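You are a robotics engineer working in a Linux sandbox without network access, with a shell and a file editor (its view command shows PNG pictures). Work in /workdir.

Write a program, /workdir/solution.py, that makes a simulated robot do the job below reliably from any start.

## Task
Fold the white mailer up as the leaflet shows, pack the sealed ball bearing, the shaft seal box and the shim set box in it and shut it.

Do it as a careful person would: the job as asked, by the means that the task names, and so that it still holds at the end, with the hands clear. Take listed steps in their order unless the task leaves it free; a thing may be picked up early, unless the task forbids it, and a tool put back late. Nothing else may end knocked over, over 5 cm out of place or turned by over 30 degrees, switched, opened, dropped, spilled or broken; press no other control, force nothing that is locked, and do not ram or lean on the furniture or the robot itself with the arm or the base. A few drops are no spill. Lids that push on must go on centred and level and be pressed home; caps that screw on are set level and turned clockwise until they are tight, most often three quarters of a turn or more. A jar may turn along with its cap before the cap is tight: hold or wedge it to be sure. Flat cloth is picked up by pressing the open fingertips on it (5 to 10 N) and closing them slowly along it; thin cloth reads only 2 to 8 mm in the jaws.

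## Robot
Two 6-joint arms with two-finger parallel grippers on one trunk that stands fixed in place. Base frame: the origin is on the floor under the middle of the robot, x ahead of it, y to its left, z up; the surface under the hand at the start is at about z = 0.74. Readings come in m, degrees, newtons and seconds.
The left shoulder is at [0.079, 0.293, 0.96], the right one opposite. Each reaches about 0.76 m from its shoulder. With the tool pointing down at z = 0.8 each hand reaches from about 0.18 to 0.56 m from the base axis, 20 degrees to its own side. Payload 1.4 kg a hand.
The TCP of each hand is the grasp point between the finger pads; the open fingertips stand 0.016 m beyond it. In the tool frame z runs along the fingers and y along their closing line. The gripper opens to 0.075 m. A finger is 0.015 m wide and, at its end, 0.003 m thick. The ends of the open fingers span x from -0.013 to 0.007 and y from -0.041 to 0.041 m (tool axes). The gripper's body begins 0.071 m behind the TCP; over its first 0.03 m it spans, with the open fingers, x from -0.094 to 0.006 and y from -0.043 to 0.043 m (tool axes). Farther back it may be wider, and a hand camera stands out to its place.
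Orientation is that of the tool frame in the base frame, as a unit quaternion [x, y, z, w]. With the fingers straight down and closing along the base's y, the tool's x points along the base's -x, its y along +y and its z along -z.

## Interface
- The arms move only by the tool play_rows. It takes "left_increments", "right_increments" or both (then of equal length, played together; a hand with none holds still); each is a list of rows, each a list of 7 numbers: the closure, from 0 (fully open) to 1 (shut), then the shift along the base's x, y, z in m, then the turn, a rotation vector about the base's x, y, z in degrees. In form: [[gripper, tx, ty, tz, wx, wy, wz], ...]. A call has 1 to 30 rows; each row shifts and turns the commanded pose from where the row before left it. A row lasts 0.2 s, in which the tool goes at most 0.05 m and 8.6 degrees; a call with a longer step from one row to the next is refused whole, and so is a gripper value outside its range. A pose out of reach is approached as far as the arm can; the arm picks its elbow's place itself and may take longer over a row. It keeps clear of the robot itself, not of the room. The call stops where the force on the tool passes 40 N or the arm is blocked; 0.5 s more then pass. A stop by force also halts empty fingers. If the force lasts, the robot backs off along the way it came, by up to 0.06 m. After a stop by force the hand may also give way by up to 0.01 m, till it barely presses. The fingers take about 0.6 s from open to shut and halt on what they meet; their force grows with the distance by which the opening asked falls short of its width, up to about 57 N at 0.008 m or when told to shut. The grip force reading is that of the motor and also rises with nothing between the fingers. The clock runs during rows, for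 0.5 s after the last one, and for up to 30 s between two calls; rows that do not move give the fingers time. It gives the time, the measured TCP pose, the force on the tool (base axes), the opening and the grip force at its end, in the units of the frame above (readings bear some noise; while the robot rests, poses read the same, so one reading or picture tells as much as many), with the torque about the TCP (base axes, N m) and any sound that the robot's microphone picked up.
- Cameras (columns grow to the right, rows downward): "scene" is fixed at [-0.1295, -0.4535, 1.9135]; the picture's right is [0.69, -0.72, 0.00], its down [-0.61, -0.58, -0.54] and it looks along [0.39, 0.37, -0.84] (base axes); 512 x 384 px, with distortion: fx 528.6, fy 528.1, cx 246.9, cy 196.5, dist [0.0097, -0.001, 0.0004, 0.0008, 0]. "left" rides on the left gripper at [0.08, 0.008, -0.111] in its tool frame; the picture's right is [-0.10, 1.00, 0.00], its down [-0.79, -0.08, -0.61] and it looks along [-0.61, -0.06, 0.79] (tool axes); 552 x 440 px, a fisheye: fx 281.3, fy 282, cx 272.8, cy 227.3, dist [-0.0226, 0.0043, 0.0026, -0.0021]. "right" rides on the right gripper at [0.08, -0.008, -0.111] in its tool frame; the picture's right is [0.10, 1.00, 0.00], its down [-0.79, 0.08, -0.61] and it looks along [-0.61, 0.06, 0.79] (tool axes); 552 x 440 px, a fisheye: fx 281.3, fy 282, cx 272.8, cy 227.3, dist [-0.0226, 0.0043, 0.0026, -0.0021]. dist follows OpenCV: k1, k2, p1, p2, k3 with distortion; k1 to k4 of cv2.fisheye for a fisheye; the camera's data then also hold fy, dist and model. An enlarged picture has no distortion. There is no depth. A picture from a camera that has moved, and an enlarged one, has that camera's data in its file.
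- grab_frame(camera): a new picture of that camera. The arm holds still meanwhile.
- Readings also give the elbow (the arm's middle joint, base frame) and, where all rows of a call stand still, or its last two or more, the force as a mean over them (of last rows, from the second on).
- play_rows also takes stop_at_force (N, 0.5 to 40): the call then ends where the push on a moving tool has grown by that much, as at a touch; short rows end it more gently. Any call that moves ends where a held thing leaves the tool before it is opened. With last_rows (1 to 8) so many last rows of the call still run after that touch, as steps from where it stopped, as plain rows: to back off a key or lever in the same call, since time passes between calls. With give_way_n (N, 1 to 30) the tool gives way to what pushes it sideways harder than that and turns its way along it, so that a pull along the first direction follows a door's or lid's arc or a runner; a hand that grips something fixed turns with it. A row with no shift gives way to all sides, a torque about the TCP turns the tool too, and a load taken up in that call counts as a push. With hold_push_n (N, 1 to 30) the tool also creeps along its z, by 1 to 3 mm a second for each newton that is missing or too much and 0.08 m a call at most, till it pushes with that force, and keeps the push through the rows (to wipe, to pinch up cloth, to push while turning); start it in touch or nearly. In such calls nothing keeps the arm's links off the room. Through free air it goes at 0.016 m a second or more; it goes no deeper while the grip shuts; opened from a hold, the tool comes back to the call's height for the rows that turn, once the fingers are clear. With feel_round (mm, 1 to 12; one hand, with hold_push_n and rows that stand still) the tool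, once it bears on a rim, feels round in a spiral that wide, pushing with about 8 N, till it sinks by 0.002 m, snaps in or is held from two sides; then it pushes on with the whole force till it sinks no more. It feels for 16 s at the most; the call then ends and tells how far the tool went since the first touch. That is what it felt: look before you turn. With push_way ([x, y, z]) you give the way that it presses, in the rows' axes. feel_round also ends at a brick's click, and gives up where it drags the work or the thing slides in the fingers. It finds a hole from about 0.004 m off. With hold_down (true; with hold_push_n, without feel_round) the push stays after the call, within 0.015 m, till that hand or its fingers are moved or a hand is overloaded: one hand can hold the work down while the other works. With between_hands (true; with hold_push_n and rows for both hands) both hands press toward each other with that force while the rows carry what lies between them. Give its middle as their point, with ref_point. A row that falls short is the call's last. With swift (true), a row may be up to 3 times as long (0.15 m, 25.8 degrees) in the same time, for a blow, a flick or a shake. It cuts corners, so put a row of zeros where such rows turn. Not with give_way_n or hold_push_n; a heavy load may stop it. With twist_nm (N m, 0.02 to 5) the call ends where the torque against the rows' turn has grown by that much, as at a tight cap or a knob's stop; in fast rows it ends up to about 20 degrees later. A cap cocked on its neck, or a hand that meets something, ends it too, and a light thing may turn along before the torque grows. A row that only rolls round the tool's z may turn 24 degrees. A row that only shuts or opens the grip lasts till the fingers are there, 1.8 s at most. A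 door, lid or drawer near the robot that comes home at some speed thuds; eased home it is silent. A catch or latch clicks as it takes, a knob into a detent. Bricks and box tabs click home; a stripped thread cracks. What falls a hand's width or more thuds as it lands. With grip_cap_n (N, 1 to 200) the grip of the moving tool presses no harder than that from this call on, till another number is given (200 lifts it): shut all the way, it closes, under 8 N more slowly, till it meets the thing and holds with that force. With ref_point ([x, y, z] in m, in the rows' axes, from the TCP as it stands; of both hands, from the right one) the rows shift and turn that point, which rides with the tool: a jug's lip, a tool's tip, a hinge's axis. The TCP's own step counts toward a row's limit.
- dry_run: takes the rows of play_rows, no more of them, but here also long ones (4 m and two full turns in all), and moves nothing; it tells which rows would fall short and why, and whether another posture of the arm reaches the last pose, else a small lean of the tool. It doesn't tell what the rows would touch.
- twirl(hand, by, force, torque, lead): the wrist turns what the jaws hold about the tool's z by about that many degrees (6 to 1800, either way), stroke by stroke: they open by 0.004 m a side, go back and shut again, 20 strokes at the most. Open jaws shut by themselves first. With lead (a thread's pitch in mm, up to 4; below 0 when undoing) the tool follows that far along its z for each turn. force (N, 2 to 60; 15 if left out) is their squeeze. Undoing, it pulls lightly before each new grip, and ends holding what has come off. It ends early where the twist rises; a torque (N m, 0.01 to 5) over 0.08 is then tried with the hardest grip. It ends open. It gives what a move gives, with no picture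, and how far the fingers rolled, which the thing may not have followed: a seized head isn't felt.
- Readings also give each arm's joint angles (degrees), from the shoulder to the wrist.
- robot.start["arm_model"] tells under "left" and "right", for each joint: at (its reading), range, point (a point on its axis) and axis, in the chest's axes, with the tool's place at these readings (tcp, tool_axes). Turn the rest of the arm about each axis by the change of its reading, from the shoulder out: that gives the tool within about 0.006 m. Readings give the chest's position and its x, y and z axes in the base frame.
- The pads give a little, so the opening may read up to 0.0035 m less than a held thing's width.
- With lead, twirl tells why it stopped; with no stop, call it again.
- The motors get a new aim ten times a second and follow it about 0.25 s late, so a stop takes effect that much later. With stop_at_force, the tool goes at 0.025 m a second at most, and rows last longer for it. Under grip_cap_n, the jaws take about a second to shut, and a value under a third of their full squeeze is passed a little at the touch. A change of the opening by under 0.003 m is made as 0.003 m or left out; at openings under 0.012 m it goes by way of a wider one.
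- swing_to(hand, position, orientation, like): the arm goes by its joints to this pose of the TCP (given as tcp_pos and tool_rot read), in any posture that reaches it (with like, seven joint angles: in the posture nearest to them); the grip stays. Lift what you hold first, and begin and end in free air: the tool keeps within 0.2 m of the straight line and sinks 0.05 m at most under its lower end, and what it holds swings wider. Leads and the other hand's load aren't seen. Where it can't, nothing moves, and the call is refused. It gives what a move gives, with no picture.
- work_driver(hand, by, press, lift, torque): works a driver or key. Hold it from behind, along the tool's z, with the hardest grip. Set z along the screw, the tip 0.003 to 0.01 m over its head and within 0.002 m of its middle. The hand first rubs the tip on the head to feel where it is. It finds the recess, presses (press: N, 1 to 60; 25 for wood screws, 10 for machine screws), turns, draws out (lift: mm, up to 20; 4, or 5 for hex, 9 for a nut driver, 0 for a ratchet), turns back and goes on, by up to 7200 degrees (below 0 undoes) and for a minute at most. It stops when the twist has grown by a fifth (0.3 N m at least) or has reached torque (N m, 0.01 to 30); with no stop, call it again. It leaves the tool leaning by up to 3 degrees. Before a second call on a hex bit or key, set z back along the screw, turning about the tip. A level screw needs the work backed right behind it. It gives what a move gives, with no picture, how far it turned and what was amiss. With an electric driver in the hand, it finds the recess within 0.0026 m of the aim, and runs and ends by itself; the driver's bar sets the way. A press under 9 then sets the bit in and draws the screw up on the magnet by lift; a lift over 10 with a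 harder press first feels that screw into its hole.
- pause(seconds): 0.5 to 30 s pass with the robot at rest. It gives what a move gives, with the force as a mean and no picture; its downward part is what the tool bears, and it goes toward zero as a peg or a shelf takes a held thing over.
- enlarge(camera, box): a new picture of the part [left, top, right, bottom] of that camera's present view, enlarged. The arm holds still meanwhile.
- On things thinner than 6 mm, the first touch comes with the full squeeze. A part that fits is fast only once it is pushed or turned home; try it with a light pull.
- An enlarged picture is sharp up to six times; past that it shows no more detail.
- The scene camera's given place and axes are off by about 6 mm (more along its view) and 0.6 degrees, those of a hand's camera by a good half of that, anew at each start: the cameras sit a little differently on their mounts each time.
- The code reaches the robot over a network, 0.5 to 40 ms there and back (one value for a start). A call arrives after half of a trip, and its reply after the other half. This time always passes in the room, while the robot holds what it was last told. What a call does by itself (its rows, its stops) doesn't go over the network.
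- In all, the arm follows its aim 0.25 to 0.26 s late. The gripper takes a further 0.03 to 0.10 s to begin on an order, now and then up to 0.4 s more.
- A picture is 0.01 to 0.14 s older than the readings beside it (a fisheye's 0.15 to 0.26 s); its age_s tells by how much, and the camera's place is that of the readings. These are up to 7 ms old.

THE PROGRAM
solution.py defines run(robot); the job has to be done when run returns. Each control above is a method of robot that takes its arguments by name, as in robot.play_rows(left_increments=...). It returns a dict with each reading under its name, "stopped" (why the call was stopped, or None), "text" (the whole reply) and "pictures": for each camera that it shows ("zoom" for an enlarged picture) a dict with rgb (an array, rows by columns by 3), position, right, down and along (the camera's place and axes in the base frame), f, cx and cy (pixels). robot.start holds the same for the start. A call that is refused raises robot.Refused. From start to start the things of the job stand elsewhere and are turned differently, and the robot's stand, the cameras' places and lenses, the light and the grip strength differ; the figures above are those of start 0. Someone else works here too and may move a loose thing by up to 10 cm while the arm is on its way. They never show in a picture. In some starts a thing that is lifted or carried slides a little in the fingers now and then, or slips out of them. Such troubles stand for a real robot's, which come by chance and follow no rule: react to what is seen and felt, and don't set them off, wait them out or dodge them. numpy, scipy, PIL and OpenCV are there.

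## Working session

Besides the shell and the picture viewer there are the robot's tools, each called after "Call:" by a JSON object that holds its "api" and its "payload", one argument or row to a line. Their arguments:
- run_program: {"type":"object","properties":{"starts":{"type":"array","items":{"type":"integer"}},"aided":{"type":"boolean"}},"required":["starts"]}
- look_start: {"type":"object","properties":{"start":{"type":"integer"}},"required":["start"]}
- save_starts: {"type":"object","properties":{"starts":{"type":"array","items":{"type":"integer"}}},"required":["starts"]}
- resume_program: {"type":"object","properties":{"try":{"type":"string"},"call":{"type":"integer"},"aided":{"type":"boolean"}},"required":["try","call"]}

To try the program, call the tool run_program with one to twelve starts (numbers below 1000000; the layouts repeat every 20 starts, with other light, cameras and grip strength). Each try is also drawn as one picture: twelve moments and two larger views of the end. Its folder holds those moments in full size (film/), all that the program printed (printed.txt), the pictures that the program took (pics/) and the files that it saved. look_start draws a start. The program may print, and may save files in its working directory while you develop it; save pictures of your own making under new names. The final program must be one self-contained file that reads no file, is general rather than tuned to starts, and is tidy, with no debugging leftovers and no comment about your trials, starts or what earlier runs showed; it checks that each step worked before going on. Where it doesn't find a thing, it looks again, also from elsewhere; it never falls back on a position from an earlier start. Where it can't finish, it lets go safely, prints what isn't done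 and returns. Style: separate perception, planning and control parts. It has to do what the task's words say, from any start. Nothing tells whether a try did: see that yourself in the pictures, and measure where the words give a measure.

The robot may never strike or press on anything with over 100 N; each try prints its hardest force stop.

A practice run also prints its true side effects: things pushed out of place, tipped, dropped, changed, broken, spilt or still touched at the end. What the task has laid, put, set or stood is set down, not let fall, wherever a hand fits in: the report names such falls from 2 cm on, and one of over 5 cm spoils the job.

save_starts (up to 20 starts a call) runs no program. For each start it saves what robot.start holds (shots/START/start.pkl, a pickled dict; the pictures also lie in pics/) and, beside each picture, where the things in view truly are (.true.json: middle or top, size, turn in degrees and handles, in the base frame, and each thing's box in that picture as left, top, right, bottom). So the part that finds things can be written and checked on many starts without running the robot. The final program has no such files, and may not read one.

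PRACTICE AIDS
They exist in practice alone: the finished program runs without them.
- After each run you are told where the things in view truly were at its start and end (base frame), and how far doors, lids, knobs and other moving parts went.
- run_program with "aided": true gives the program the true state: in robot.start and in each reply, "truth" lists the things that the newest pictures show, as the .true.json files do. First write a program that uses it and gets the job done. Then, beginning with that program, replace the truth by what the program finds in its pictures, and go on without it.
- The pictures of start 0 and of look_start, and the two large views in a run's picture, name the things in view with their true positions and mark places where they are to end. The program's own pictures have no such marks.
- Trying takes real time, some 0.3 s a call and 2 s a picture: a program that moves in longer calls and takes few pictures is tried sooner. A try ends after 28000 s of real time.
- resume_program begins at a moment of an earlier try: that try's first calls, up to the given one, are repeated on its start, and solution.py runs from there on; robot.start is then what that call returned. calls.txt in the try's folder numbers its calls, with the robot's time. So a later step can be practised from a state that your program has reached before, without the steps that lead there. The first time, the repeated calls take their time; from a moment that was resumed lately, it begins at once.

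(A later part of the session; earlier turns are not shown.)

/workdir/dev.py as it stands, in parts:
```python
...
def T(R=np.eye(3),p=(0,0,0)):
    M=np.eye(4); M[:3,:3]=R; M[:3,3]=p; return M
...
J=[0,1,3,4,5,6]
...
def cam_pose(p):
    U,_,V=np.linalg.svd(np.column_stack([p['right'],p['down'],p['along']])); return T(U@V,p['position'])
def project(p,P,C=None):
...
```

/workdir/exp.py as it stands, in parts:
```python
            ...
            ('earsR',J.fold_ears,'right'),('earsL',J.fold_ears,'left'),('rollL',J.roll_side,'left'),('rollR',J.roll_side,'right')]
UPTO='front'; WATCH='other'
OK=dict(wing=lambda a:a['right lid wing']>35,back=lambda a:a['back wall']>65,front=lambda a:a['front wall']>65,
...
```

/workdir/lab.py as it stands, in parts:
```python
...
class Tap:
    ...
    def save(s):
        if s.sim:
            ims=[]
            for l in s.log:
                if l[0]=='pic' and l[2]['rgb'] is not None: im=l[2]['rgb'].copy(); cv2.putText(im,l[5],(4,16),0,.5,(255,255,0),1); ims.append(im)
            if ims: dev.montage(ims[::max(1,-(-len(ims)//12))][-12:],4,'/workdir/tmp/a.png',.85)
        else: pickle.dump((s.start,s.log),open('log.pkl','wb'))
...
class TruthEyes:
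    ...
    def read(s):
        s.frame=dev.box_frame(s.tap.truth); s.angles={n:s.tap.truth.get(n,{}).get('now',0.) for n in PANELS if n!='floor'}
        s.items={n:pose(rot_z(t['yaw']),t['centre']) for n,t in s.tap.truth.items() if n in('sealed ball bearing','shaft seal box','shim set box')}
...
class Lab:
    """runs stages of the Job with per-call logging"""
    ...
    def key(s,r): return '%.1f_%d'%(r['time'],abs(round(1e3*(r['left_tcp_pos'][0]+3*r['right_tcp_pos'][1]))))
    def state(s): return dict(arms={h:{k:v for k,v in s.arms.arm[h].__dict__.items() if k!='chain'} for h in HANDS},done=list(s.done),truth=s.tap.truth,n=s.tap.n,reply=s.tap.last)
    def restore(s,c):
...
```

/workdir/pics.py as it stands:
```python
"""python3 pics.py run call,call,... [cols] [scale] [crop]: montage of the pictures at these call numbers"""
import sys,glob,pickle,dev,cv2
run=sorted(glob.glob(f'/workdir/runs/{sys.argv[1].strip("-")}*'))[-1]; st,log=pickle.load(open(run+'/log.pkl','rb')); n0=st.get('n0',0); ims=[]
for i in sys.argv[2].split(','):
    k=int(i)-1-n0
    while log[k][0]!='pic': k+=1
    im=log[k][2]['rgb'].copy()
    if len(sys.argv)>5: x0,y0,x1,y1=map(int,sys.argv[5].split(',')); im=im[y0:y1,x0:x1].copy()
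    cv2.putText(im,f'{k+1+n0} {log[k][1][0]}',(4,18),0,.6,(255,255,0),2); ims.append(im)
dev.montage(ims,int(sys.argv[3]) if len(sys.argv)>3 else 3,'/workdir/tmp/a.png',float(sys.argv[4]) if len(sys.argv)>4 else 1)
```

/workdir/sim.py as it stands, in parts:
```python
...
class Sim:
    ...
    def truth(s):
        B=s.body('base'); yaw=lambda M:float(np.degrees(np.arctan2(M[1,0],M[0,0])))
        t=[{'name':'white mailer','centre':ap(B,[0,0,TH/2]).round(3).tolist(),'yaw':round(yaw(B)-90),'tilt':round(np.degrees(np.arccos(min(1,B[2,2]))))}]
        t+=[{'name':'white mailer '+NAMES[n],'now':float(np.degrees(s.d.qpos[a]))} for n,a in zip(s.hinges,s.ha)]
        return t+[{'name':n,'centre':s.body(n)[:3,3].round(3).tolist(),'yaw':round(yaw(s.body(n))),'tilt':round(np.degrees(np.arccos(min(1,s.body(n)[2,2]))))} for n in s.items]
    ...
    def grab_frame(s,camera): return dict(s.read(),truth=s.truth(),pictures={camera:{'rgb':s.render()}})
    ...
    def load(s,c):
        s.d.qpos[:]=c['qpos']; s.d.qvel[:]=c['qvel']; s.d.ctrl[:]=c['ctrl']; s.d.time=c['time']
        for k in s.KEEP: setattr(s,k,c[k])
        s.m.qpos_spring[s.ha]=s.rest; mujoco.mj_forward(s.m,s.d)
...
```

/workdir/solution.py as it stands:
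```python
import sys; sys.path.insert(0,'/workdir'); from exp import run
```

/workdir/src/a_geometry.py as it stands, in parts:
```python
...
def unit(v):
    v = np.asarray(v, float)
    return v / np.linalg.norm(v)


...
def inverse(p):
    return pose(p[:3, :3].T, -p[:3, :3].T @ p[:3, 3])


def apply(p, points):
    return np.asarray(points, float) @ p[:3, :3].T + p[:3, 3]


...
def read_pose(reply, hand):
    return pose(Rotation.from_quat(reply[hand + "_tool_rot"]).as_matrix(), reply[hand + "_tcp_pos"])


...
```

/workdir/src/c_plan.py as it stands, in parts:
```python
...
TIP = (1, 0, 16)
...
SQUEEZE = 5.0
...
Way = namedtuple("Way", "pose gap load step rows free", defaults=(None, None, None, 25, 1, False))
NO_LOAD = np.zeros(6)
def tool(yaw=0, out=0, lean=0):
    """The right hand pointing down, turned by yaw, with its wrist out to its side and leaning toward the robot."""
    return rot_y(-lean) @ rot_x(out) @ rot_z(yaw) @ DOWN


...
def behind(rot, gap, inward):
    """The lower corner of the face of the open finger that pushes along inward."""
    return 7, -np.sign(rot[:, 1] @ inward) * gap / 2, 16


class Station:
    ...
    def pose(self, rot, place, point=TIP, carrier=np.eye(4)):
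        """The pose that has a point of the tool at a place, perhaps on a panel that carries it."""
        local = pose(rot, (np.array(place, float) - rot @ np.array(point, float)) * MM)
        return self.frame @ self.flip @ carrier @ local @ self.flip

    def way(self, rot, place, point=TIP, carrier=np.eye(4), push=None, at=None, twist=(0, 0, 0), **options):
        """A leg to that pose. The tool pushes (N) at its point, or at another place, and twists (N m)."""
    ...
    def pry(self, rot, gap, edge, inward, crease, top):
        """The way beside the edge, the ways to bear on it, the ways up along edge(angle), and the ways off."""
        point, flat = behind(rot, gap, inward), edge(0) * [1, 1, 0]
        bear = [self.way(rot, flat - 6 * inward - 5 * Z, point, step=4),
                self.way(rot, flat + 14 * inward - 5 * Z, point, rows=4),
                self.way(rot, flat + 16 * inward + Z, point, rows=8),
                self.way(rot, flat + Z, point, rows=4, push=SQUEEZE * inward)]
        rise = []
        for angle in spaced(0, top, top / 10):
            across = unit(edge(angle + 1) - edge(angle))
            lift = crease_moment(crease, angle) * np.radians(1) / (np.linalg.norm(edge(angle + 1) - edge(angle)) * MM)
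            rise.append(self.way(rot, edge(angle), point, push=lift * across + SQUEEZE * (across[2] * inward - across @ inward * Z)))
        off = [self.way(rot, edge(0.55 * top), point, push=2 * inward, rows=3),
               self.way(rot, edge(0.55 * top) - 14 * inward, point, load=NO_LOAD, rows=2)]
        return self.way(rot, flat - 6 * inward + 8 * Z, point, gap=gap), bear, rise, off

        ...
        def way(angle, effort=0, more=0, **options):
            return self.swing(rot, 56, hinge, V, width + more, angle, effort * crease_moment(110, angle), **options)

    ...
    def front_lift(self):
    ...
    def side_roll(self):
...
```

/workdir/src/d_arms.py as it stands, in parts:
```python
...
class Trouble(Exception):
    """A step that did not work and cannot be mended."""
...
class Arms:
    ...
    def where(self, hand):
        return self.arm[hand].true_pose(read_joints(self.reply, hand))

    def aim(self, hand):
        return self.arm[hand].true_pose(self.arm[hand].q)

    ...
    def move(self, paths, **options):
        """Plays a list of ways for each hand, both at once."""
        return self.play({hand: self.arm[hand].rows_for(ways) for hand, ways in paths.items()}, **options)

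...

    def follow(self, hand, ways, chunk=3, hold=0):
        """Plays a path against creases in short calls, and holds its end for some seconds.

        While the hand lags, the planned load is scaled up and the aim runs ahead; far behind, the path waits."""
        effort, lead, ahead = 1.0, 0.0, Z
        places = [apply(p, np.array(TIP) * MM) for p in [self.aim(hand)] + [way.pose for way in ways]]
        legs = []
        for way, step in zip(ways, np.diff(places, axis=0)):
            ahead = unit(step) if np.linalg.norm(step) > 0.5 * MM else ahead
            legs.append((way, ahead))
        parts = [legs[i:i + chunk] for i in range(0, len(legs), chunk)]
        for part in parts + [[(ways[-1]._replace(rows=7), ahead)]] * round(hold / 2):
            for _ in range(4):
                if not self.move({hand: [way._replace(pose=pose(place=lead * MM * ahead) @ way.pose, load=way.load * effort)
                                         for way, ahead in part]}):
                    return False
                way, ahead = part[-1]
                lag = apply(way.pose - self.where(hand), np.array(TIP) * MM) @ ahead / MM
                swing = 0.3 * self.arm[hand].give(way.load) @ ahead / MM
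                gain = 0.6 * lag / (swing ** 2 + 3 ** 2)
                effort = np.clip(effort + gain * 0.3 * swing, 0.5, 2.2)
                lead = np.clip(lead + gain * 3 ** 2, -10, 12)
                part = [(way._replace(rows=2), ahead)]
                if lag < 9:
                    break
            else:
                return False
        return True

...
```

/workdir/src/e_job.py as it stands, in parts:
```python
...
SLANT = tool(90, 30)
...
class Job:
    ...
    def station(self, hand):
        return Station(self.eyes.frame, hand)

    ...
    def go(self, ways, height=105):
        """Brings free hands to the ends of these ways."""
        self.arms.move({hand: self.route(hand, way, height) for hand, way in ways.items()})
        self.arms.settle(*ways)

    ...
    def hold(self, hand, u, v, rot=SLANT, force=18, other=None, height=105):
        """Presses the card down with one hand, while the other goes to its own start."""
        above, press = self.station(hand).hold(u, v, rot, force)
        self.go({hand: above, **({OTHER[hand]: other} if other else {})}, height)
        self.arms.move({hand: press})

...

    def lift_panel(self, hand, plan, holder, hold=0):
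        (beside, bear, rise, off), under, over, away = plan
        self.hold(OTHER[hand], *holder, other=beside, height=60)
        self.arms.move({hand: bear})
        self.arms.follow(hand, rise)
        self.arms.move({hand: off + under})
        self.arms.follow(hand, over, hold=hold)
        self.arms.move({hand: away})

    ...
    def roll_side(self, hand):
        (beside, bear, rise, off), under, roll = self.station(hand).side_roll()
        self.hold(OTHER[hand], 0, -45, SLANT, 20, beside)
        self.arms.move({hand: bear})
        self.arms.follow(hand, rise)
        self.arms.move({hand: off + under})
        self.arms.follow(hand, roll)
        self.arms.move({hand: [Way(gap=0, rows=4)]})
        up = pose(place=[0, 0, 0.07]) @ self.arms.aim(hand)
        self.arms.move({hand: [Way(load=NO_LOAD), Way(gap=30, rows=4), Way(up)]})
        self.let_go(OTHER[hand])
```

View /workdir/tmp/a.png

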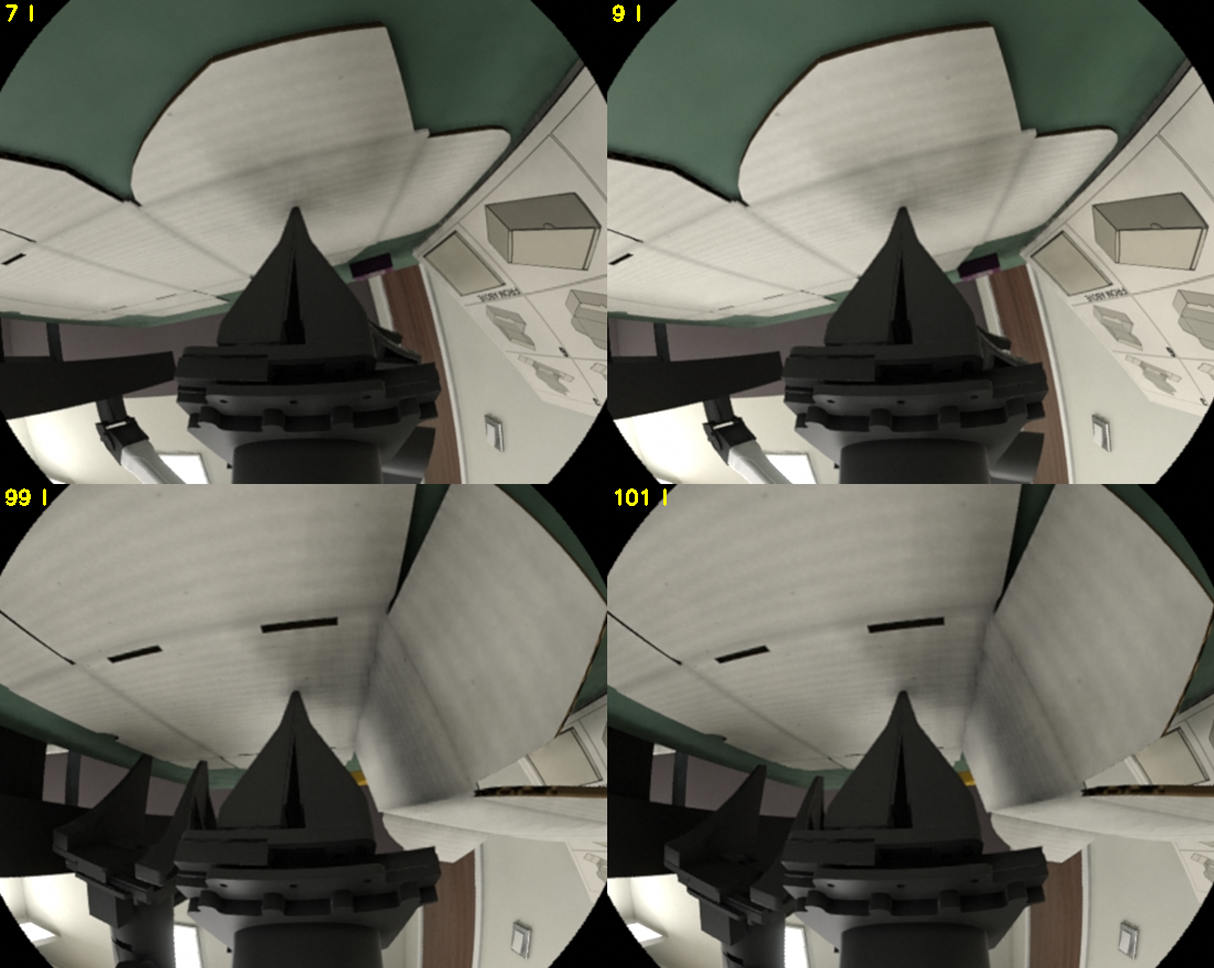

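```bash
cd /workdir && python3 - <<'EOF'
p='/workdir/src/c_plan.py'; s=open(p).read()
old=s[s.index("        bear = [self.way(rot, flat - 6 * inward - 5 * Z"):s.index("        rise = []")]
new='''        bear = [self.way(rot, flat - 5 * inward - 5 * Z, point, step=4),
                self.way(rot, flat + 12 * inward - 4 * Z, point, rows=4),
                self.way(rot, flat + 14 * inward - Z, point, rows=4),
                self.way(rot, flat - 3 * Z, point, rows=4, push=SQUEEZE * inward),
                self.way(rot, flat + Z, point, rows=4, push=SQUEEZE * inward)]
'''
s=s.replace(old,new).replace("self.way(rot, flat - 6 * inward + 8 * Z, point, gap=gap), bear","self.way(rot, flat - 5 * inward + 8 * Z, point, gap=gap), bear")
open(p,'w').write(s)
p='/workdir/src/d_arms.py'; s=open(p).read()
s=s.replace("def follow(self, hand, ways, chunk=3, hold=0):","def follow(self, hand, ways, chunk=3, hold=0, stray=np.inf):")
s=s.replace('''                lag = apply(way.pose - self.where(hand), np.array(TIP) * MM) @ ahead / MM
''','''                miss = apply(way.pose - self.where(hand), np.array(TIP) * MM) / MM
                lag = miss @ ahead
                if -miss @ unit(way.load[:3] + 1e-6 * Z) > stray:
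                    return False
''')
open(p,'w').write(s)
p='/workdir/src/e_job.py'; s=open(p).read()
s=s.replace('''    def lift_panel(self, hand, plan, holder, hold=0):
        (beside, bear, rise, off), under, over, away = plan
        self.hold(OTHER[hand], *holder, other=beside, height=60)
        self.arms.move({hand: bear})
        self.arms.follow(hand, rise)
        self.arms.move({hand: off + under})
''','''    def pry(self, hand, plan):
        """Pries a flat panel up. A finger that has lost the edge shoots ahead, and tries again."""
        beside, bear, rise, off = plan
        for _ in range(4):
            self.arms.move({hand: bear})
            if self.arms.follow(hand, rise, stray=12):
                return self.arms.move({hand: off})
            self.arms.move({hand: [Way(pose(place=[0, 0, 0.02]) @ self.arms.aim(hand), load=NO_LOAD, rows=3)]})
            self.go({hand: beside}, 30)
        raise Trouble("a panel would not lift")

    def lift_panel(self, hand, plan, holder, hold=0):
        pry, under, over, away = plan
        self.hold(OTHER[hand], *holder, other=pry[0], height=60)
        self.pry(hand, pry)
        self.arms.move({hand: under})
''')
s=s.replace('''        (beside, bear, rise, off), under, roll = self.station(hand).side_roll()
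        self.hold(OTHER[hand], 0, -45, SLANT, 20, beside)
        self.arms.move({hand: bear})
        self.arms.follow(hand, rise)
        self.arms.move({hand: off + under})
''','''        pry, under, roll = self.station(hand).side_roll()
        self.hold(OTHER[hand], 0, -45, SLANT, 20, pry[0])
        self.pry(hand, pry)
        self.arms.move({hand: under})
''')
open(p,'w').write(s)
EOF
python3 exp.py front -q 2>&1 | cut -c1-200; sed -i "s/^UPTO='front'/UPTO='earsR'/" exp.py; tail -3 runs/023_start11/calls.txt; sed -n 90,93p runs/023_start11/calls.txt
```

```text
-- front
[54] go l(19,46,16) e(-1,1,-2) w-0 r(-103,-65,12) e(-1,-1,-1) w56   WARN {'arms 30'}
== front done: call 75 t=121 BW=83 FW=84 LBE=-5 LFE=-3 L=-64 RBE=-4 RFE=-3 RLW=48 box=373,-3,0,y3,t0
134 129.3 s grab_frame
135 129.3 s grab_frame
136 130.3 s pause
90 86.5 s grab_frame
91 86.5 s grab_frame
92 87.5 s pause
93 93.5 s play_rows
```

Call:
{"api": "resume_program", "payload": {
  "try": "023_start11",
  "call": 92,
  "aided": true
}}

```text
start 11: the program crashed; ended at 88 s after 0 calls; force stops 0; side effects: none; picture: runs/024_start11/film.png
truly, at the start (base frame, m): white mailer middle [0.331, -0.001, 0.741], turned -90.0 degrees; sealed ball bearing middle [0.477, 0.334, 0.75], turned -121.0 degrees; white mailer inside top [0.335, -0.001, 0.743], turned -90.0 degrees; shaft seal box middle [0.584, -0.193, 0.749], turned -78.0 degrees; shim set box middle [0.42, -0.291, 0.748], turned 17.0 degrees; white mailer right outer wall middle [0.331, -0.131, 0.741], turned to 0.0 degrees (shut 90.0, open 0.0); white mailer right wall top middle [0.331, -0.166, 0.741], turned to 0.0 degrees (shut 90.0, open 0.0); white mailer right front ear middle [0.239, -0.123, 0.741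], turned to -0.0 degrees (shut 90.0, open 0.0); white mailer right inner wall middle [0.331, -0.2, 0.741], turned to 0.0 degrees (shut 90.0, open 0.0); white mailer right back ear middle [0.423, -0.123, 0.741], turned to 0.0 degrees (shut 90.0, open 0.0); white mailer left front ear middle [0.24, 0.122, 0.741], turned to -0.0 degrees (shut 90.0, open 0.0); white mailer front wall middle [0.238, -0.001, 0.741], turned to 0.0 degrees (shut 90.0, open 0.0); white mailer left outer wall middle [0.331, 0.129, 0.741], turned to 0.0 degrees (shut 90.0, open 0.0); white mailer left wall top middle [0.331, 0.164, 0.741], turned to 0.0 degrees (shut 90.0, open 0.0); white mailer back wall middle [0.424, -0.001, 0.741], turned to -0.0 degrees (shut 90.0, open 0.0); white mailer left inner wall middle [0.332, 0.198, 0.741], turned to 0.0 degrees (shut 90.0, open 0.0)
truly, at the end (base frame, m): white mailer middle [0.36, 0.0, 0.741], turned -91.0 degrees; sealed ball bearing middle [0.477, 0.334, 0.75], turned -121.0 degrees; white mailer inside top [0.364, 0.0, 0.743], turned -91.0 degrees; shaft seal box middle [0.584, -0.193, 0.749], turned -78.0 degrees; shim set box middle [0.42, -0.291, 0.748], turned 17.0 degrees; white mailer left outer wall middle [0.363, 0.13, 0.741], turned to -0.0 degrees (shut 90.0, open 0.0); white mailer right outer wall middle [0.357, -0.13, 0.741], turned to 0.0 degrees (shut 90.0, open 0.0); white mailer right wall top middle [0.356, -0.164, 0.742], turned to 0.1 degrees (shut 90.0, open 0.0); white mailer left wall top middle [0.364, 0.165, 0.742], turned to 0.1 degrees (shut 90.0, open 0.0); white mailer right inner wall middle [0.355, -0.199, 0.742], turned to 0.0 degrees (shut 90.0, open 0.0); white mailer left back ear middle [0.438, 0.12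, 0.769], turned to -12.5 degrees (shut 90.0, open 0.0); white mailer right back ear middle [0.433, -0.123, 0.769], turned to -12.5 degrees (shut 90.0, open 0.0); white mailer left inner wall middle [0.364, 0.2, 0.742], turned to 0.0 degrees (shut 90.0, open 0.0); white mailer left front ear middle [0.271, 0.125, 0.742], turned to 0.0 degrees (shut 90.0, open 0.0); white mailer right front ear middle [0.265, -0.12, 0.742], turned to 0.0 degrees (shut 90.0, open 0.0); white mailer left lid wing middle [0.499, 0.108, 0.821], turned to 0.0 degrees (shut 90.0, open 0.0)
truly, parts that move: white mailer right outer wall turns from 90 (shut) to 0 (open) degrees: 0 at the start, 0 to 0 on the way, 0 at the end; white mailer right wall top turns from 90 (shut) to 0 (open) degrees: 0 at the start, 0 to 0.1 on the way, 0.1 at the end; white mailer right front ear turns from 90 (shut) to 0 (open) degrees: -0 at the start, -0 to -0 on the way, 0 at the end; white mailer right inner wall turns from 90 (shut) to 0 (open) degrees: 0 at the start, 0 to 0 on the way, 0 at the end; white mailer right back ear turns from 90 (shut) to 0 (open) degrees: 0 at the start, -27.9 to 0 on the way, -12.5 at the end; white mailer left front ear turns from 90 (shut) to 0 (open) degrees: -0 at the start, -0 to -0 on the way, 0 at the end; white mailer front wall turns from 90 (shut) to 0 (open) degrees: 0 at the start, 0 to 0 on the way, 0 at the end; white mailer left outer wall turns from 90 (shut) to 0 (open) degrees: 0 at the start, 0 to 0 on the way, -0 at the end
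Traceback (most recent call last):
  File "/workdir/exp.py", line 11, in run
    L=Lab(robot,watch=WATCH)
  File "/workdir/lab.py", line 70, in __init__
    c=pickle.load(open(f"/workdir/ck/{start_no}_{s.key(s.tap.start)}.pkl",'rb')); s.restore(c); s.tap.upd(s.tap.start)
                  ~~~~^^^^^^^^^^^^^^^^^^^^^^^^^^^^^^^^^^^^^^^^^^^^^^^^^^^^^^^^^
FileNotFoundError: [Errno 2] No such file or directory: '/workdir/ck/11_87.5_61.pkl'
```

```bash
cd /workdir; cut -c1-150 $(ls -d runs/* | tail -1)/log.txt | head -80
```

```text
(no output)
```

```bash
cd /workdir && ls -t ck | head -12 && python3 - <<'EOF'
import pickle,glob
for f in glob.glob('ck/11_87.5*'):
    c=pickle.load(open(f,'rb')); print(f,c['n'],c['reply']['left_tcp_pos'],c['reply']['right_tcp_pos'])
EOF
grep -n "tcp_pos" runs/024_start11/* 2>/dev/null | head -3; ls runs/024_start11
```

```text
sim_front.pkl
11_130.3_179.pkl
11_87.5_60.pkl
11_73.7_204.pkl
11_32.3_135.pkl
sim_drag.pkl
sim_back.pkl
sim_wing.pkl
11_297.7_125.pkl
11_251.6_247.pkl
11_209.4_212.pkl
11_163.5_87.pkl
ck/11_87.5_60.pkl 92 [0.3669, 0.1255, 0.7779] [0.3628, -0.1422, 0.7739]
calls.txt
film
film.png
log.txt
printed.txt
solution.py
```

```bash
cd /workdir && python3 - <<'EOF'
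p='/workdir/lab.py'; s=open(p).read()
s=s.replace('''c=pickle.load(open(f"/workdir/ck/{start_no}_{s.key(s.tap.start)}.pkl",'rb'));''','''c=pickle.load(open(s.nearest(s.tap.start),'rb'));''')
s=s.replace("    def state(s):","""    def nearest(s,r):
        t,k=map(float,s.key(r).split('_')); far=lambda f:(lambda a:abs(float(a[1])-t)*10+abs(float(a[2])-k))(os.path.basename(f)[:-4].split('_'))
        return min(glob.glob('/workdir/ck/[0-9]*_*_*.pkl'),key=lambda f:(round(far(f)/3),-os.path.getmtime(f)))
    def state(s):""")
open(p,'w').write(s)
EOF
```

```text
(no output)
```

Call:
{"api": "resume_program", "payload": {
  "try": "023_start11",
  "call": 92,
  "aided": true
}}

```text
start 11: the program crashed; ended at 143 s after 44 calls; force stops 0; side effects: kit mailer is still touched; picture: runs/025_start11/film.png
truly, at the start (base frame, m): white mailer middle [0.331, -0.001, 0.741], turned -90.0 degrees; sealed ball bearing middle [0.477, 0.334, 0.75], turned -121.0 degrees; white mailer inside top [0.335, -0.001, 0.743], turned -90.0 degrees; shaft seal box middle [0.584, -0.193, 0.749], turned -78.0 degrees; shim set box middle [0.42, -0.291, 0.748], turned 17.0 degrees; white mailer right outer wall middle [0.331, -0.131, 0.741], turned to 0.0 degrees (shut 90.0, open 0.0); white mailer right wall top middle [0.331, -0.166, 0.741], turned to 0.0 degrees (shut 90.0, open 0.0); white mailer right front ear middle [0.239, -0.123, 0.741], turned to -0.0 degrees (shut 90.0, open 0.0); white mailer right inner wall middle [0.331, -0.2, 0.741], turned to 0.0 degrees (shut 90.0, open 0.0); white mailer right back ear middle [0.423, -0.123, 0.741], turned to 0.0 degrees (shut 90.0, open 0.0); white mailer left front ear middle [0.24, 0.122, 0.741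], turned to -0.0 degrees (shut 90.0, open 0.0); white mailer front wall middle [0.238, -0.001, 0.741], turned to 0.0 degrees (shut 90.0, open 0.0); white mailer left outer wall middle [0.331, 0.129, 0.741], turned to 0.0 degrees (shut 90.0, open 0.0); white mailer left wall top middle [0.331, 0.164, 0.741], turned to 0.0 degrees (shut 90.0, open 0.0); white mailer back wall middle [0.424, -0.001, 0.741], turned to -0.0 degrees (shut 90.0, open 0.0); white mailer left inner wall middle [0.332, 0.198, 0.741], turned to 0.0 degrees (shut 90.0, open 0.0)
truly, at the end (base frame, m): white mailer middle [0.362, 0.001, 0.741], turned -90.0 degrees; sealed ball bearing middle [0.477, 0.334, 0.75], turned -121.0 degrees; white mailer inside top [0.366, 0.001, 0.743], turned -90.0 degrees; shaft seal box middle [0.584, -0.193, 0.749], turned -78.0 degrees; shim set box middle [0.42, -0.291, 0.748], turned 17.0 degrees; white mailer right front ear middle [0.27, -0.121, 0.742], turned to 0.0 degrees (shut 90.0, open 0.0); white mailer back wall middle [0.432, 0.001, 0.772], turned to 73.7 degrees (shut 90.0, open 0.0); white mailer front wall middle [0.269, 0.001, 0.742], turned to 0.2 degrees (shut 90.0, open 0.0); white mailer left outer wall middle [0.362, 0.131, 0.742], turned to 0.0 degrees (shut 90.0, open 0.0); white mailer left back ear middle [0.438, 0.122, 0.769], turned to -12.5 degrees (shut 90.0, open 0.0); white mailer left wall top middle [0.362, 0.166, 0.742], turned to 0.1 degrees (shut 90.0, open 0.0); white mailer right outer wall middle [0.361, -0.129, 0.742], turned to 0.0 degrees (shut 90.0, open 0.0); white mailer lid middle [0.498, 0.0, 0.821], turned to -55.6 degrees (shut 90.0, open 0.0); white mailer left front ear middle [0.27, 0.123, 0.742], turned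 to 0.0 degrees (shut 90.0, open 0.0); white mailer left lid wing middle [0.499, 0.111, 0.821], turned to 0.0 degrees (shut 90.0, open 0.0); white mailer right wall top middle [0.361, -0.164, 0.742], turned to 0.1 degrees (shut 90.0, open 0.0)
truly, parts that move: white mailer right outer wall turns from 90 (shut) to 0 (open) degrees: 0 at the start, 0 to 0 on the way, 0 at the end; white mailer right wall top turns from 90 (shut) to 0 (open) degrees: 0 at the start, 0 to 0.1 on the way, 0.1 at the end; white mailer right front ear turns from 90 (shut) to 0 (open) degrees: -0 at the start, -0 to -0 on the way, 0 at the end; white mailer right inner wall turns from 90 (shut) to 0 (open) degrees: 0 at the start, 0 to 0 on the way, 0 at the end; white mailer right back ear turns from 90 (shut) to 0 (open) degrees: 0 at the start, -12.5 to 0 on the way, -12.5 at the end; white mailer left front ear turns from 90 (shut) to 0 (open) degrees: -0 at the start, -0 to -0 on the way, 0 at the end; white mailer front wall turns from 90 (shut) to 0 (open) degrees: 0 at the start, 0 to 0.6 on the way, 0.2 at the end; white mailer left outer wall turns from 90 (shut) to 0 (open) degrees: 0 at the start, 0 to 0.1 on the way, 0 at the end
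Traceback (most recent call last):
  File "/workdir/exp.py", line 14, in run
    L.stage(n,f,*a)
    ~~~~~~~^^^^^^^^
  File "/workdir/lab.py", line 98, in stage
    s.tap.p('--',name); fn(*a); s.done.append(name); s.tap.tag=name+' end'; s.eyes.look(); os.makedirs('/workdir/ck',exist_ok=True)
                        ~~^^^^
  File "/workdir/src/e_job.py", line 93, in fold_front_wall
    self.lift_panel("right", self.station("right").front_lift(), (20, -50, tool(90, 36), 23), SET_TIME)
    ~~~~~~~~~~~~~~~^^^^^^^^^^^^^^^^^^^^^^^^^^^^^^^^^^^^^^^^^^^^^^^^^^^^^^^^^^^^^^^^^^^^^^^^^^^^^^^^^^^^
  File "/workdir/src/e_job.py", line 60, in lift_panel
    self.pry(hand, pry)
    ~~~~~~~~^^^^^^^^^^^
  File "/workdir/src/e_job.py", line 55, in pry
    raise Trouble("a panel would not lift")
lab.Trouble: a panel would not lift
```

```bash
cd /workdir; cut -c1-150 $(ls -d runs/* | tail -1)/log.txt | head -80
```

```text
-- front
[93] go l(21,44,18) e(1,-1,0) w0 r(-100,-64,13) e(2,-0,-1) w56 BW=74 LBE=-12 L=-56 RBE=-12 RLW=39 box=360,0,0,y-1,t0 
[97] hold l(17,42,5) e(-3,-4,-1) w0  
[99] 50 r(-98,-67,7) e(-1,-3,0) w56  
[101] 51 x1.0+0 r(-72,-57,30) e(23,7,11) w56 box=360,1,0,y-1,t0 
[103] 53 r(-90,-63,39) e(6,1,0) w56  
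[104] go r(-101,-67,12) e(1,-3,-1) w56  
[109] 50 r(-97,-67,7) e(-1,-3,-0) w56  
[111] 51 x1.0+0 r(-75,-58,28) e(21,6,9) w56 box=361,1,0,y-1,t0 
[113] 53 r(-88,-60,40) e(8,4,1) w56  
[114] go r(-100,-66,12) e(2,-2,-1) w56  
[117] 50 r(-96,-67,7) e(1,-3,0) w56  
[119] 51 x1.0+0 r(-86,-65,21) e(10,-1,3) w56 box=361,1,0,y0,t0 
[121] 51 x0.9-1 r(-59,-51,43) e(33,13,12) w56  
[123] 53 r(-86,-65,51) e(6,-1,-0) w56  
[124] go r(-101,-66,13) e(0,-2,-1) w56  
[127] 50 r(-95,-66,7) e(1,-2,0) w56  
[129] 51 x1.0+0 r(-87,-65,20) e(9,-1,1) w56 box=362,1,0,y0,t0 
[131] 51 x0.9-0 r(-58,-52,44) e(34,12,13) w56  
[133] 53 r(-84,-65,50) e(8,-1,-0) w56  
[134] go r(-100,-67,12) e(2,-3,-1) w56  
```

```bash
cd /workdir && for r in 009 010 011 012 013; do echo "== $r"; cat runs/${r}_start11/solution.py | cut -c1-220 | head -32; cut -c1-170 runs/${r}_start11/log.txt | head -14; done 2>/dev/null | head -150
```

```text
== 009
import sys; sys.path.insert(0,'/workdir')
from dev import *
def run(robot):
    d=Ctl(robot,OFF11)
    try: exp(d)
    finally: d.save()
def exp(d):
    RL=Rx(-40)@DOWN
    lo=(0,0.0375,0.016)
    RR=Ry(-15)@Rz(90)@DOWN
    assert (RR@[0,1,0])[0]<0 and (RR@[0,0,1])[0]>0
    V=-60
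    d.mv(left=d.at(RL,[30,80,30]),right=d.at(RR,[-135,V,30],lo),grips={'left':1})
    d.mv(left=d.at(RL,[30,80,8]),right=d.at(RR,[-135,V,8],lo),step=.01)
    d.fix('left','right')
    d.mv(left=d.at(RL,[30,80,-18]),step=.004)
    def arc(a,r): return [-61.5-r*np.cos(np.radians(a)),V,r*np.sin(np.radians(a))]
    def arc2(a,over): p=arc(a,62.7); return [p[0]+over,V,p[2]]
    d.mv(right=[d.at(RR,[-135,V,-1],lo),d.at(RR,[-124+15,V,0],lo)],step=.004)
    d.st(f'in','right',lo,'right')
    d.mv(right=[d.at(RR,arc2(a,15),lo) for a in (5,10,15,20,25,30)],step=.005)
    d.st(f'up','right',lo,'right')
    d.mv(right=[d.at(RR,[-90,V,30],lo),d.at(RR,[-82,V,30],lo)],step=.005)
    d.st(f'up','right',lo,'right')
    d.mv(right=[d.at(RR,[-130,V,15],lo)],step=.01)
    d.st(f'rel','right',lo,'right')
    for a in (90,110,130,150,170):
        P=[d.at(RR,[-110,V,15],lo),d.at(RR,[-85,V,35],lo)]+[d.at(RR,np.array(arc(b,42))+[0,0,2],lo) for b in range(80,a+1,10)]
        d.mv(right=P,step=.01)
        d.st(f'fold{a}','right',lo,'right')
        d.mv(right=P[::-1]+[d.at(RR,[-130,V,15],lo)],step=.015)
        d.st(f'rel','right',lo,'right')
in r tip [-102.6  -54.8   20.9] goal [-109.  -60.    0.] F [-2.6 -1.6  1. ] w 0.075  box [0.332, -0.007, 0.741] -90.0 t0
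up r tip [-92.4 -43.4  45.3] goal [-101.  -60.   31.] F [ 0.3 -0.2 -1.9] w 0.075  box [0.332, -0.007, 0.741] -90.0 t0
up r tip [-75.8 -42.2  43.8] goal [-82. -60.  30.] F [-2.  -2.3  0.1] w 0.075  box [0.332, -0.007, 0.741] -90.0 t0
rel r tip [-117.2  -61.    38.8] goal [-130.  -60.   15.] F [ 0.7  1.8 -0.9] w 0.075  box [0.332, -0.007, 0.741] -90.0 t0
fold90 r tip [-53.8 -35.1  53.6] goal [-62. -60.  44.] F [-1.5 -2.   0. ] w 0.075  box [0.332, -0.007, 0.741] -90.0 t0
rel r tip [-116.8  -59.1   39.6] goal [-130.  -60.   15.] F [0.6 1.3 0. ] w 0.075  box [0.332, -0.007, 0.741] -90.0 t0
wait r tip [-116.8  -59.1   39.6] goal [-130.  -60.   15.] F [0.6 1.3 0. ] w 0.075  box [0.332, -0.007, 0.741] -90.0 t0
fold110 r tip [-38.5 -29.2  52.3] goal [-47. -60.  41.] F [-1.6 -1.2  1.1] w 0.075  box [0.332, -0.008, 0.741] -90.0 t0
rel r tip [-116.4  -60.    39.9] goal [-130.  -60.   15.] F [1.  1.3 0.1] w 0.075  box [0.332, -0.008, 0.741] -90.0 t0
wait r tip [-116.4  -60.    39.9] goal [-130.  -60.   15.] F [1.  1.3 0.1] w 0.075  box [0.332, -0.008, 0.741] -90.0 t0
fold130 r tip [-29.1 -29.2  44. ] goal [-35. -60.  34.] F [-0.5 -0.7 -0.4] w 0.075  box [0.332, -0.008, 0.741] -90.0 t0
rel r tip [-116.8  -58.5   40.5] goal [-130.  -60.   15.] F [ 1.9  1.  -1.2] w 0.075  box [0.332, -0.008, 0.741] -90.0 t0
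wait r tip [-116.8  -58.5   40.5] goal [-130.  -60.   15.] F [ 1.9  1.  -1.2] w 0.075  box [0.332, -0.008, 0.741] -90.0 t0
fold150 r tip [-24.3 -32.8  34.2] goal [-25. -60.  23.] F [-1.2 -2.3  0.1] w 0.075  box [0.332, -0.008, 0.741] -90.0 t0
== 010
import sys; sys.path.insert(0,'/workdir')
from dev import *
def run(robot):
    d=Ctl(robot,OFF11)
    try: exp(d)
    finally: d.save()
def exp(d):
    RL=Rx(-40)@DOWN
    lo=(0,0.02,0.016)
    RR=Ry(-6)@Rz(90)@DOWN
    assert (RR@[0,1,0])[0]<0 and (RR@[0,0,1])[0]>0
    V=-60
    d.mv(left=d.at(RL,[30,80,30]),right=d.at(RR,[-135,V,30],lo),grips={'left':1,'right':1-40/75})
    d.mv(left=d.at(RL,[30,80,8]),right=d.at(RR,[-135,V,8],lo),step=.01)
    d.fix('left','right')
    d.mv(left=d.at(RL,[30,80,-18]),step=.004)
    def arc(a,r): return [-61.5-r*np.cos(np.radians(a)),V,r*np.sin(np.radians(a))]
    def arc2(a,over): p=arc(a,62.7); return [p[0]+over,V,p[2]]
    d.mv(right=[d.at(RR,[-135,V,-1],lo),d.at(RR,[-124+15,V,0],lo)],step=.004)
    d.st(f'in','right',lo,'right')
    d.mv(right=[d.at(RR,arc2(a,15),lo) for a in (5,10,15,20,25,30)],step=.005)
    d.st(f'up','right',lo,'right')
    d.mv(right=[d.at(RR,[-90,V,30],lo),d.at(RR,[-82,V,30],lo)],step=.005)
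    d.st(f'up','right',lo,'right')
    d.mv(right=[d.at(RR,[-125,V,15],lo)],step=.01)
    d.st(f'rel','right',lo,'right')
    for a in (90,110,130,150,170):
        P=[d.at(RR,[-110,V,15],lo),d.at(RR,[-85,V,35],lo)]+[d.at(RR,np.array(arc(b,42))+[0,0,2],lo) for b in range(80,a+1,10)]
        d.mv(right=P,step=.01)
        d.st(f'fold{a}','right',lo,'right')
        d.mv(right=P[::-1]+[d.at(RR,[-125,V,15],lo)],step=.015)
        d.st(f'rel','right',lo,'right')
  NOTE ["right hand out of reach, approached as far as the arm can: row 15 (row 15: the arm would meet the robot's body; short by 0.003 m and 2.0 degrees)"]
  STOPPED reach
  NOTE ["right hand out of reach, approached as far as the arm can: row 5 (row 5: the arm would meet the robot's body; short by 0.004 m and 1.0 degrees)"]
  STOPPED reach
  NOTE ["right hand out of reach, approached as far as the arm can: row 1 (row 1: the arm would meet the robot's body; short by 0.014 m and 2.0 degrees)"]
  STOPPED reach
in r tip [-131.9  -68.4   10.3] goal [-132.  -68.   10.] F [ 0.9 -0.2  1.3] w 0.04  box [0.331, -0.005, 0.741] -90.0 t0
up r tip [-107.9  -63.2   21.4] goal [-101.  -60.   31.] F [ 0.2  0.  -1.1] w 0.04  box [0.334, -0.007, 0.741] -89.0 t0
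up r tip [-88.5 -61.3  20.7] goal [-82. -60.  30.] F [-1.2 -1.8  0.3] w 0.04  box [0.334, -0.007, 0.741] -89.0 t0
rel r tip [-125.8  -68.7    6.6] goal [-125.  -60.   15.] F [ 1.   2.  -0.8] w 0.04  box [0.334, -0.007, 0.741] -89.0 t0
fold90 r tip [-62.  -64.9  35.5] goal [-62. -60.  44.] F [-1.  -1.2  0.2] w 0.04  box [0.334, -0.007, 0.741] -89.0 t0
rel r tip [-127.4  -70.     5.2] goal [-125.  -60.   15.] F [ 0.7  1.9 -0.6] w 0.04  box [0.334, -0.007, 0.741] -89.0 t0
wait r tip [-127.4  -70.     5.2] goal [-125.  -60.   15.] F [ 0.7  1.9 -0.6] w 0.04  box [0.334, -0.007, 0.741] -89.0 t0
fold110 r tip [-48.1 -65.6  32.9] goal [-47. -60.  41.] F [-2.2 -1.2  1.1] w 0.04  box [0.334, -0.008, 0.741] -89.0 t0
== 011
import sys,re; sys.path.insert(0,'/workdir')
from dev import *
def run(robot):
    d=Ctl(robot,OFF11)
    try: exp(d)
    finally: d.save()
def exp(d):
    d.go(left=T(DOWN,[0.3,0.42,0.98]))
    out=[]
    def scan(h,G,dv,g):
        rows=d.rows(h,[G],[g]); rows+=[[g]+list(np.array(dv)/25)+[0,0,0]]*25
        t=d.robot.dry_run(**{h+'_increments':rows})['text']
        m=re.search(r'\(row (\d+): (.*?); short by ([\d.]+) m and ([\d.]+)',t)
        if not m: return None,t
        return int(m.group(1)),m.group(2)[:40],float(m.group(3)),float(m.group(4))
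    for g in (0,1):
        d.grip('right',g)
        for name,R in (('down',DOWN),('y90',Rz(90)@DOWN),('y170',Rz(170)@DOWN),('y90t20',Ry(-20)@Rz(90)@DOWN)):
            for z in (0.756,0.79,0.83,0.87,0.91):
                if g==1 and name!='y90': continue
                r=scan('right',T(R,[0.30,-0.05,z]),[-0.2,0,0],g)
                d.p(g,name,z,None if r[0] is None else round(0.30-0.008*(r[0]-1)+r[2],3),r)
    d.go(left=T(DOWN,[0.33,0.10,0.85]),right=T(DOWN,[0.33,-0.15,0.85]))
    d.p(d.pose('left')[:3,3])
    for g in (0,1):
        d.grip('right',g); d.grip('left',g)
        for name,R in (('down',DOWN),('y90',Rz(90)@DOWN),('t30',Rx(30)@DOWN)):
            r=scan('right',T(R,[0.33,-0.1,0.85]),[0,0.2,0],g)
            d.p(g,name,None if r[0] is None else round(-0.1+0.008*(r[0]-1)-r[2],3),r)
0 down 0.756 0.171 (18, "the arm would meet the robot's body", 0.007, 0.0)
0 down 0.79 0.171 (18, "the arm would meet the robot's body", 0.007, 0.0)
0 down 0.83 0.172 (18, "the arm would meet the robot's body", 0.008, 0.0)
0 down 0.87 0.172 (18, "the arm would meet the robot's body", 0.008, 0.0)
0 down 0.91 None (None, 'every row is in reach')
0 y90 0.756 0.228 (11, "the arm would meet the robot's body", 0.008, 0.0)
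0 y90 0.79 0.228 (11, "the arm would meet the robot's body", 0.008, 0.0)
0 y90 0.83 0.216 (12, "the arm would meet the robot's body", 0.004, 0.0)
0 y90 0.87 0.206 (14, "the arm would meet the robot's body", 0.01, 0.0)
0 y90 0.91 None (None, 'every row is in reach')
0 y170 0.756 0.268 (6, "the arm would meet the robot's body", 0.008, 0.0)
0 y170 0.79 0.268 (6, "the arm would meet the robot's body", 0.008, 0.0)
0 y170 0.83 0.217 (12, "the arm would meet the robot's body", 0.005, 0.0)
0 y170 0.87 0.179 (17, "the arm would meet the robot's body", 0.007, 0.0)
== 012
import sys; sys.path.insert(0,'/workdir')
from dev import *
def run(robot):
    d=Ctl(robot,OFF11)
    try: exp(d)
    finally: d.save()
def exp(d):
    RL=Rx(-40)@DOWN
    lo=(0,-0.02,0.016); d.pt['right']=np.array(lo)
    RR=Rx(15)@DOWN
    U=88
```

```bash
cd /workdir && cat > tmp/x1.py <<'EOF'
import sys; sys.path.insert(0,'/workdir')
from lab import *
def run(robot):
    L=Lab(robot); J=L.job; A=L.arms; T=L.tap; h='right'
    def zoom(pt):
        p=[l for l in T.log if l[0]=='pic' and l[1]==h][-1][2] if any(l[0]=='pic' for l in T.log) else T.grab_frame(camera=h)['pictures'][h]
        return p
    try:
        p=T.grab_frame(camera=h)['pictures'][h]; C=inverse(read_pose(T.last,h))@dev.cam_pose(p)
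        def see(pt):
            c=dev.project(p,np.array(pt)*MM,C); T.enlarge(camera=h,box=[int(c[0]-36),int(c[1]-28),int(c[0]+36),int(c[1]+28)])
            T.p('   pic',T.n,'corner',(apply(inverse(L.eyes.frame)@A.where(h),np.array(pt)*MM)/MM).round(1).tolist(),'F',A.reply['right_wrist_force'],'FW',T.truth['front wall']['now'])
        S=J.station(h); (beside,bear,rise,off),*_=S.front_lift(); rot=tool(90,8,10); pt=behind(rot,56,U)
        J.hold('left',20,-50,tool(90,36),23,other=beside,height=60); L.quiet=True; see(pt)
        for w in bear[:4]: A.move({h:[w]}); see(pt)
        for z in (-1,1,2.5,4,5.5,7,9): A.move({h:[S.way(rot,[-124.2,-70,z],pt,rows=2,push=5*U)]}); see(pt)
    finally: T.save()
EOF
cp tmp/x1.py solution.py
```

```text
(no output)
```

Call:
{"api": "resume_program", "payload": {
  "try": "023_start11",
  "call": 92,
  "aided": true
}}

```text
start 11: the program ran to its end; ended at 111 s after 29 calls; force stops 0; side effects: kit mailer is still touched; kit mailer front is still touched; picture: runs/026_start11/film.png
truly, at the start (base frame, m): white mailer middle [0.331, -0.001, 0.741], turned -90.0 degrees; sealed ball bearing middle [0.477, 0.334, 0.75], turned -121.0 degrees; white mailer inside top [0.335, -0.001, 0.743], turned -90.0 degrees; shaft seal box middle [0.584, -0.193, 0.749], turned -78.0 degrees; shim set box middle [0.42, -0.291, 0.748], turned 17.0 degrees; white mailer right outer wall middle [0.331, -0.131, 0.741], turned to 0.0 degrees (shut 90.0, open 0.0); white mailer right wall top middle [0.331, -0.166, 0.741], turned to 0.0 degrees (shut 90.0, open 0.0); white mailer right front ear middle [0.239, -0.123, 0.741], turned to -0.0 degrees (shut 90.0, open 0.0); white mailer right inner wall middle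 [0.331, -0.2, 0.741], turned to 0.0 degrees (shut 90.0, open 0.0); white mailer right back ear middle [0.423, -0.123, 0.741], turned to 0.0 degrees (shut 90.0, open 0.0); white mailer left front ear middle [0.24, 0.122, 0.741], turned to -0.0 degrees (shut 90.0, open 0.0); white mailer front wall middle [0.238, -0.001, 0.741], turned to 0.0 degrees (shut 90.0, open 0.0); white mailer left outer wall middle [0.331, 0.129, 0.741], turned to 0.0 degrees (shut 90.0, open 0.0); white mailer left wall top middle [0.331, 0.164, 0.741], turned to 0.0 degrees (shut 90.0, open 0.0); white mailer back wall middle [0.424, -0.001, 0.741], turned to -0.0 degrees (shut 90.0, open 0.0); white mailer left inner wall middle [0.332, 0.198, 0.741], turned to 0.0 degrees (shut 90.0, open 0.0)
truly, at the end (base frame, m): white mailer middle [0.36, 0.0, 0.741], turned -91.0 degrees; sealed ball bearing middle [0.477, 0.334, 0.75], turned -121.0 degrees; white mailer inside top [0.364, 0.0, 0.743], turned -91.0 degrees; shaft seal box middle [0.584, -0.193, 0.749], turned -78.0 degrees; white mailer right front ear middle [0.266, -0.12, 0.743], turned to 0.0 degrees (shut 90.0, open 0.0); white mailer back wall middle [0.43, -0.001, 0.772], turned to 73.8 degrees (shut 90.0, open 0.0); white mailer front wall middle [0.267, 0.002, 0.743], turned to 3.2 degrees (shut 90.0, open 0.0); white mailer left outer wall middle [0.363, 0.13, 0.741], turned to 0.0 degrees (shut 90.0, open 0.0); white mailer left back ear middle [0.438, 0.121, 0.769], turned to -12.5 degrees (shut 90.0, open 0.0); white mailer right outer wall middle [0.357, -0.13, 0.742], turned to 0.0 degrees (shut 90.0, open 0.0); white mailer left wall top middle [0.363, 0.165, 0.742], turned to 0.1 degrees (shut 90.0, open 0.0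); white mailer lid middle [0.496, -0.002, 0.821], turned to -55.5 degrees (shut 90.0, open 0.0); white mailer left front ear middle [0.271, 0.125, 0.743], turned to 0.0 degrees (shut 90.0, open 0.0); white mailer right wall top middle [0.357, -0.164, 0.742], turned to 0.1 degrees (shut 90.0, open 0.0); white mailer left lid wing middle [0.499, 0.108, 0.821], turned to 0.0 degrees (shut 90.0, open 0.0); white mailer left inner wall middle [0.364, 0.2, 0.742], turned to -0.0 degrees (shut 90.0, open 0.0)
truly, parts that move: white mailer right outer wall turns from 90 (shut) to 0 (open) degrees: 0 at the start, 0 to 0 on the way, 0 at the end; white mailer right wall top turns from 90 (shut) to 0 (open) degrees: 0 at the start, 0 to 0.1 on the way, 0.1 at the end; white mailer right front ear turns from 90 (shut) to 0 (open) degrees: -0 at the start, -0 to -0 on the way, 0 at the end; white mailer right inner wall turns from 90 (shut) to 0 (open) degrees: 0 at the start, 0 to 0 on the way, 0 at the end; white mailer right back ear turns from 90 (shut) to 0 (open) degrees: 0 at the start, -12.5 to 0 on the way, -12.5 at the end; white mailer left front ear turns from 90 (shut) to 0 (open) degrees: -0 at the start, -0 to -0 on the way, 0 at the end; white mailer front wall turns from 90 (shut) to 0 (open) degrees: 0 at the start, 0 to 3.2 on the way, 3.2 at the end; white mailer left outer wall turns from 90 (shut) to 0 (open) degrees: 0 at the start, 0 to 0 on the way, 0 at the end
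```

```bash
cd /workdir && R=$(ls -d runs/* | tail -1); cut -c1-150 $R/log.txt | head -40; python3 pics.py - $(grep pic $R/log.txt | awk '{print $2}' | paste -sd,) 4 0.7
```

```text
[94] go l(18,44,17) e(-2,-1,-1) w0 r(-101,-65,13) e(0,-1,-1) w56 BW=74 LBE=-12 L=-56 RBE=-12 RLW=39 box=360,0,0,y-1,t0 
[98] hold l(16,42,5) e(-3,-4,-1) w0  
   pic 99 corner [-128.8, -71.0, 7.5] F [0.1, 0.0, 0.5] FW 0.0
   pic 101 corner [-128.9, -71.4, 0.3] F [-1.3, -0.5, 9.1] FW 0.0
   pic 103 corner [-126.6, -71.5, 0.4] F [-4.1, -0.9, 8.2] FW 0.0
   pic 105 corner [-121.6, -71.7, 1.7] F [-2.7, 0.4, -1.0] FW 0.0
   pic 107 corner [-125.6, -72.9, 1.0] F [-4.1, 1.7, 3.8] FW 0.1
   pic 109 corner [-125.5, -73.4, 1.3] F [-3.9, 1.4, -1.2] FW 0.1
   pic 111 corner [-125.5, -73.4, 1.3] F [-4.7, -0.3, -2.4] FW 0.2
   pic 113 corner [-125.3, -73.6, 1.4] F [-4.3, -0.3, -1.7] FW 0.2
   pic 115 corner [-125.3, -73.6, 1.4] F [-5.3, -0.2, -1.8] FW 0.5
   pic 117 corner [-124.9, -73.6, 2.8] F [-4.5, -1.1, -1.8] FW 1.4
   pic 119 corner [-124.8, -73.3, 3.6] F [-5.0, -0.7, -2.6] FW 2.3
   pic 121 corner [-125.1, -73.9, 4.5] F [-5.0, -1.5, -2.6] FW 3.2
```

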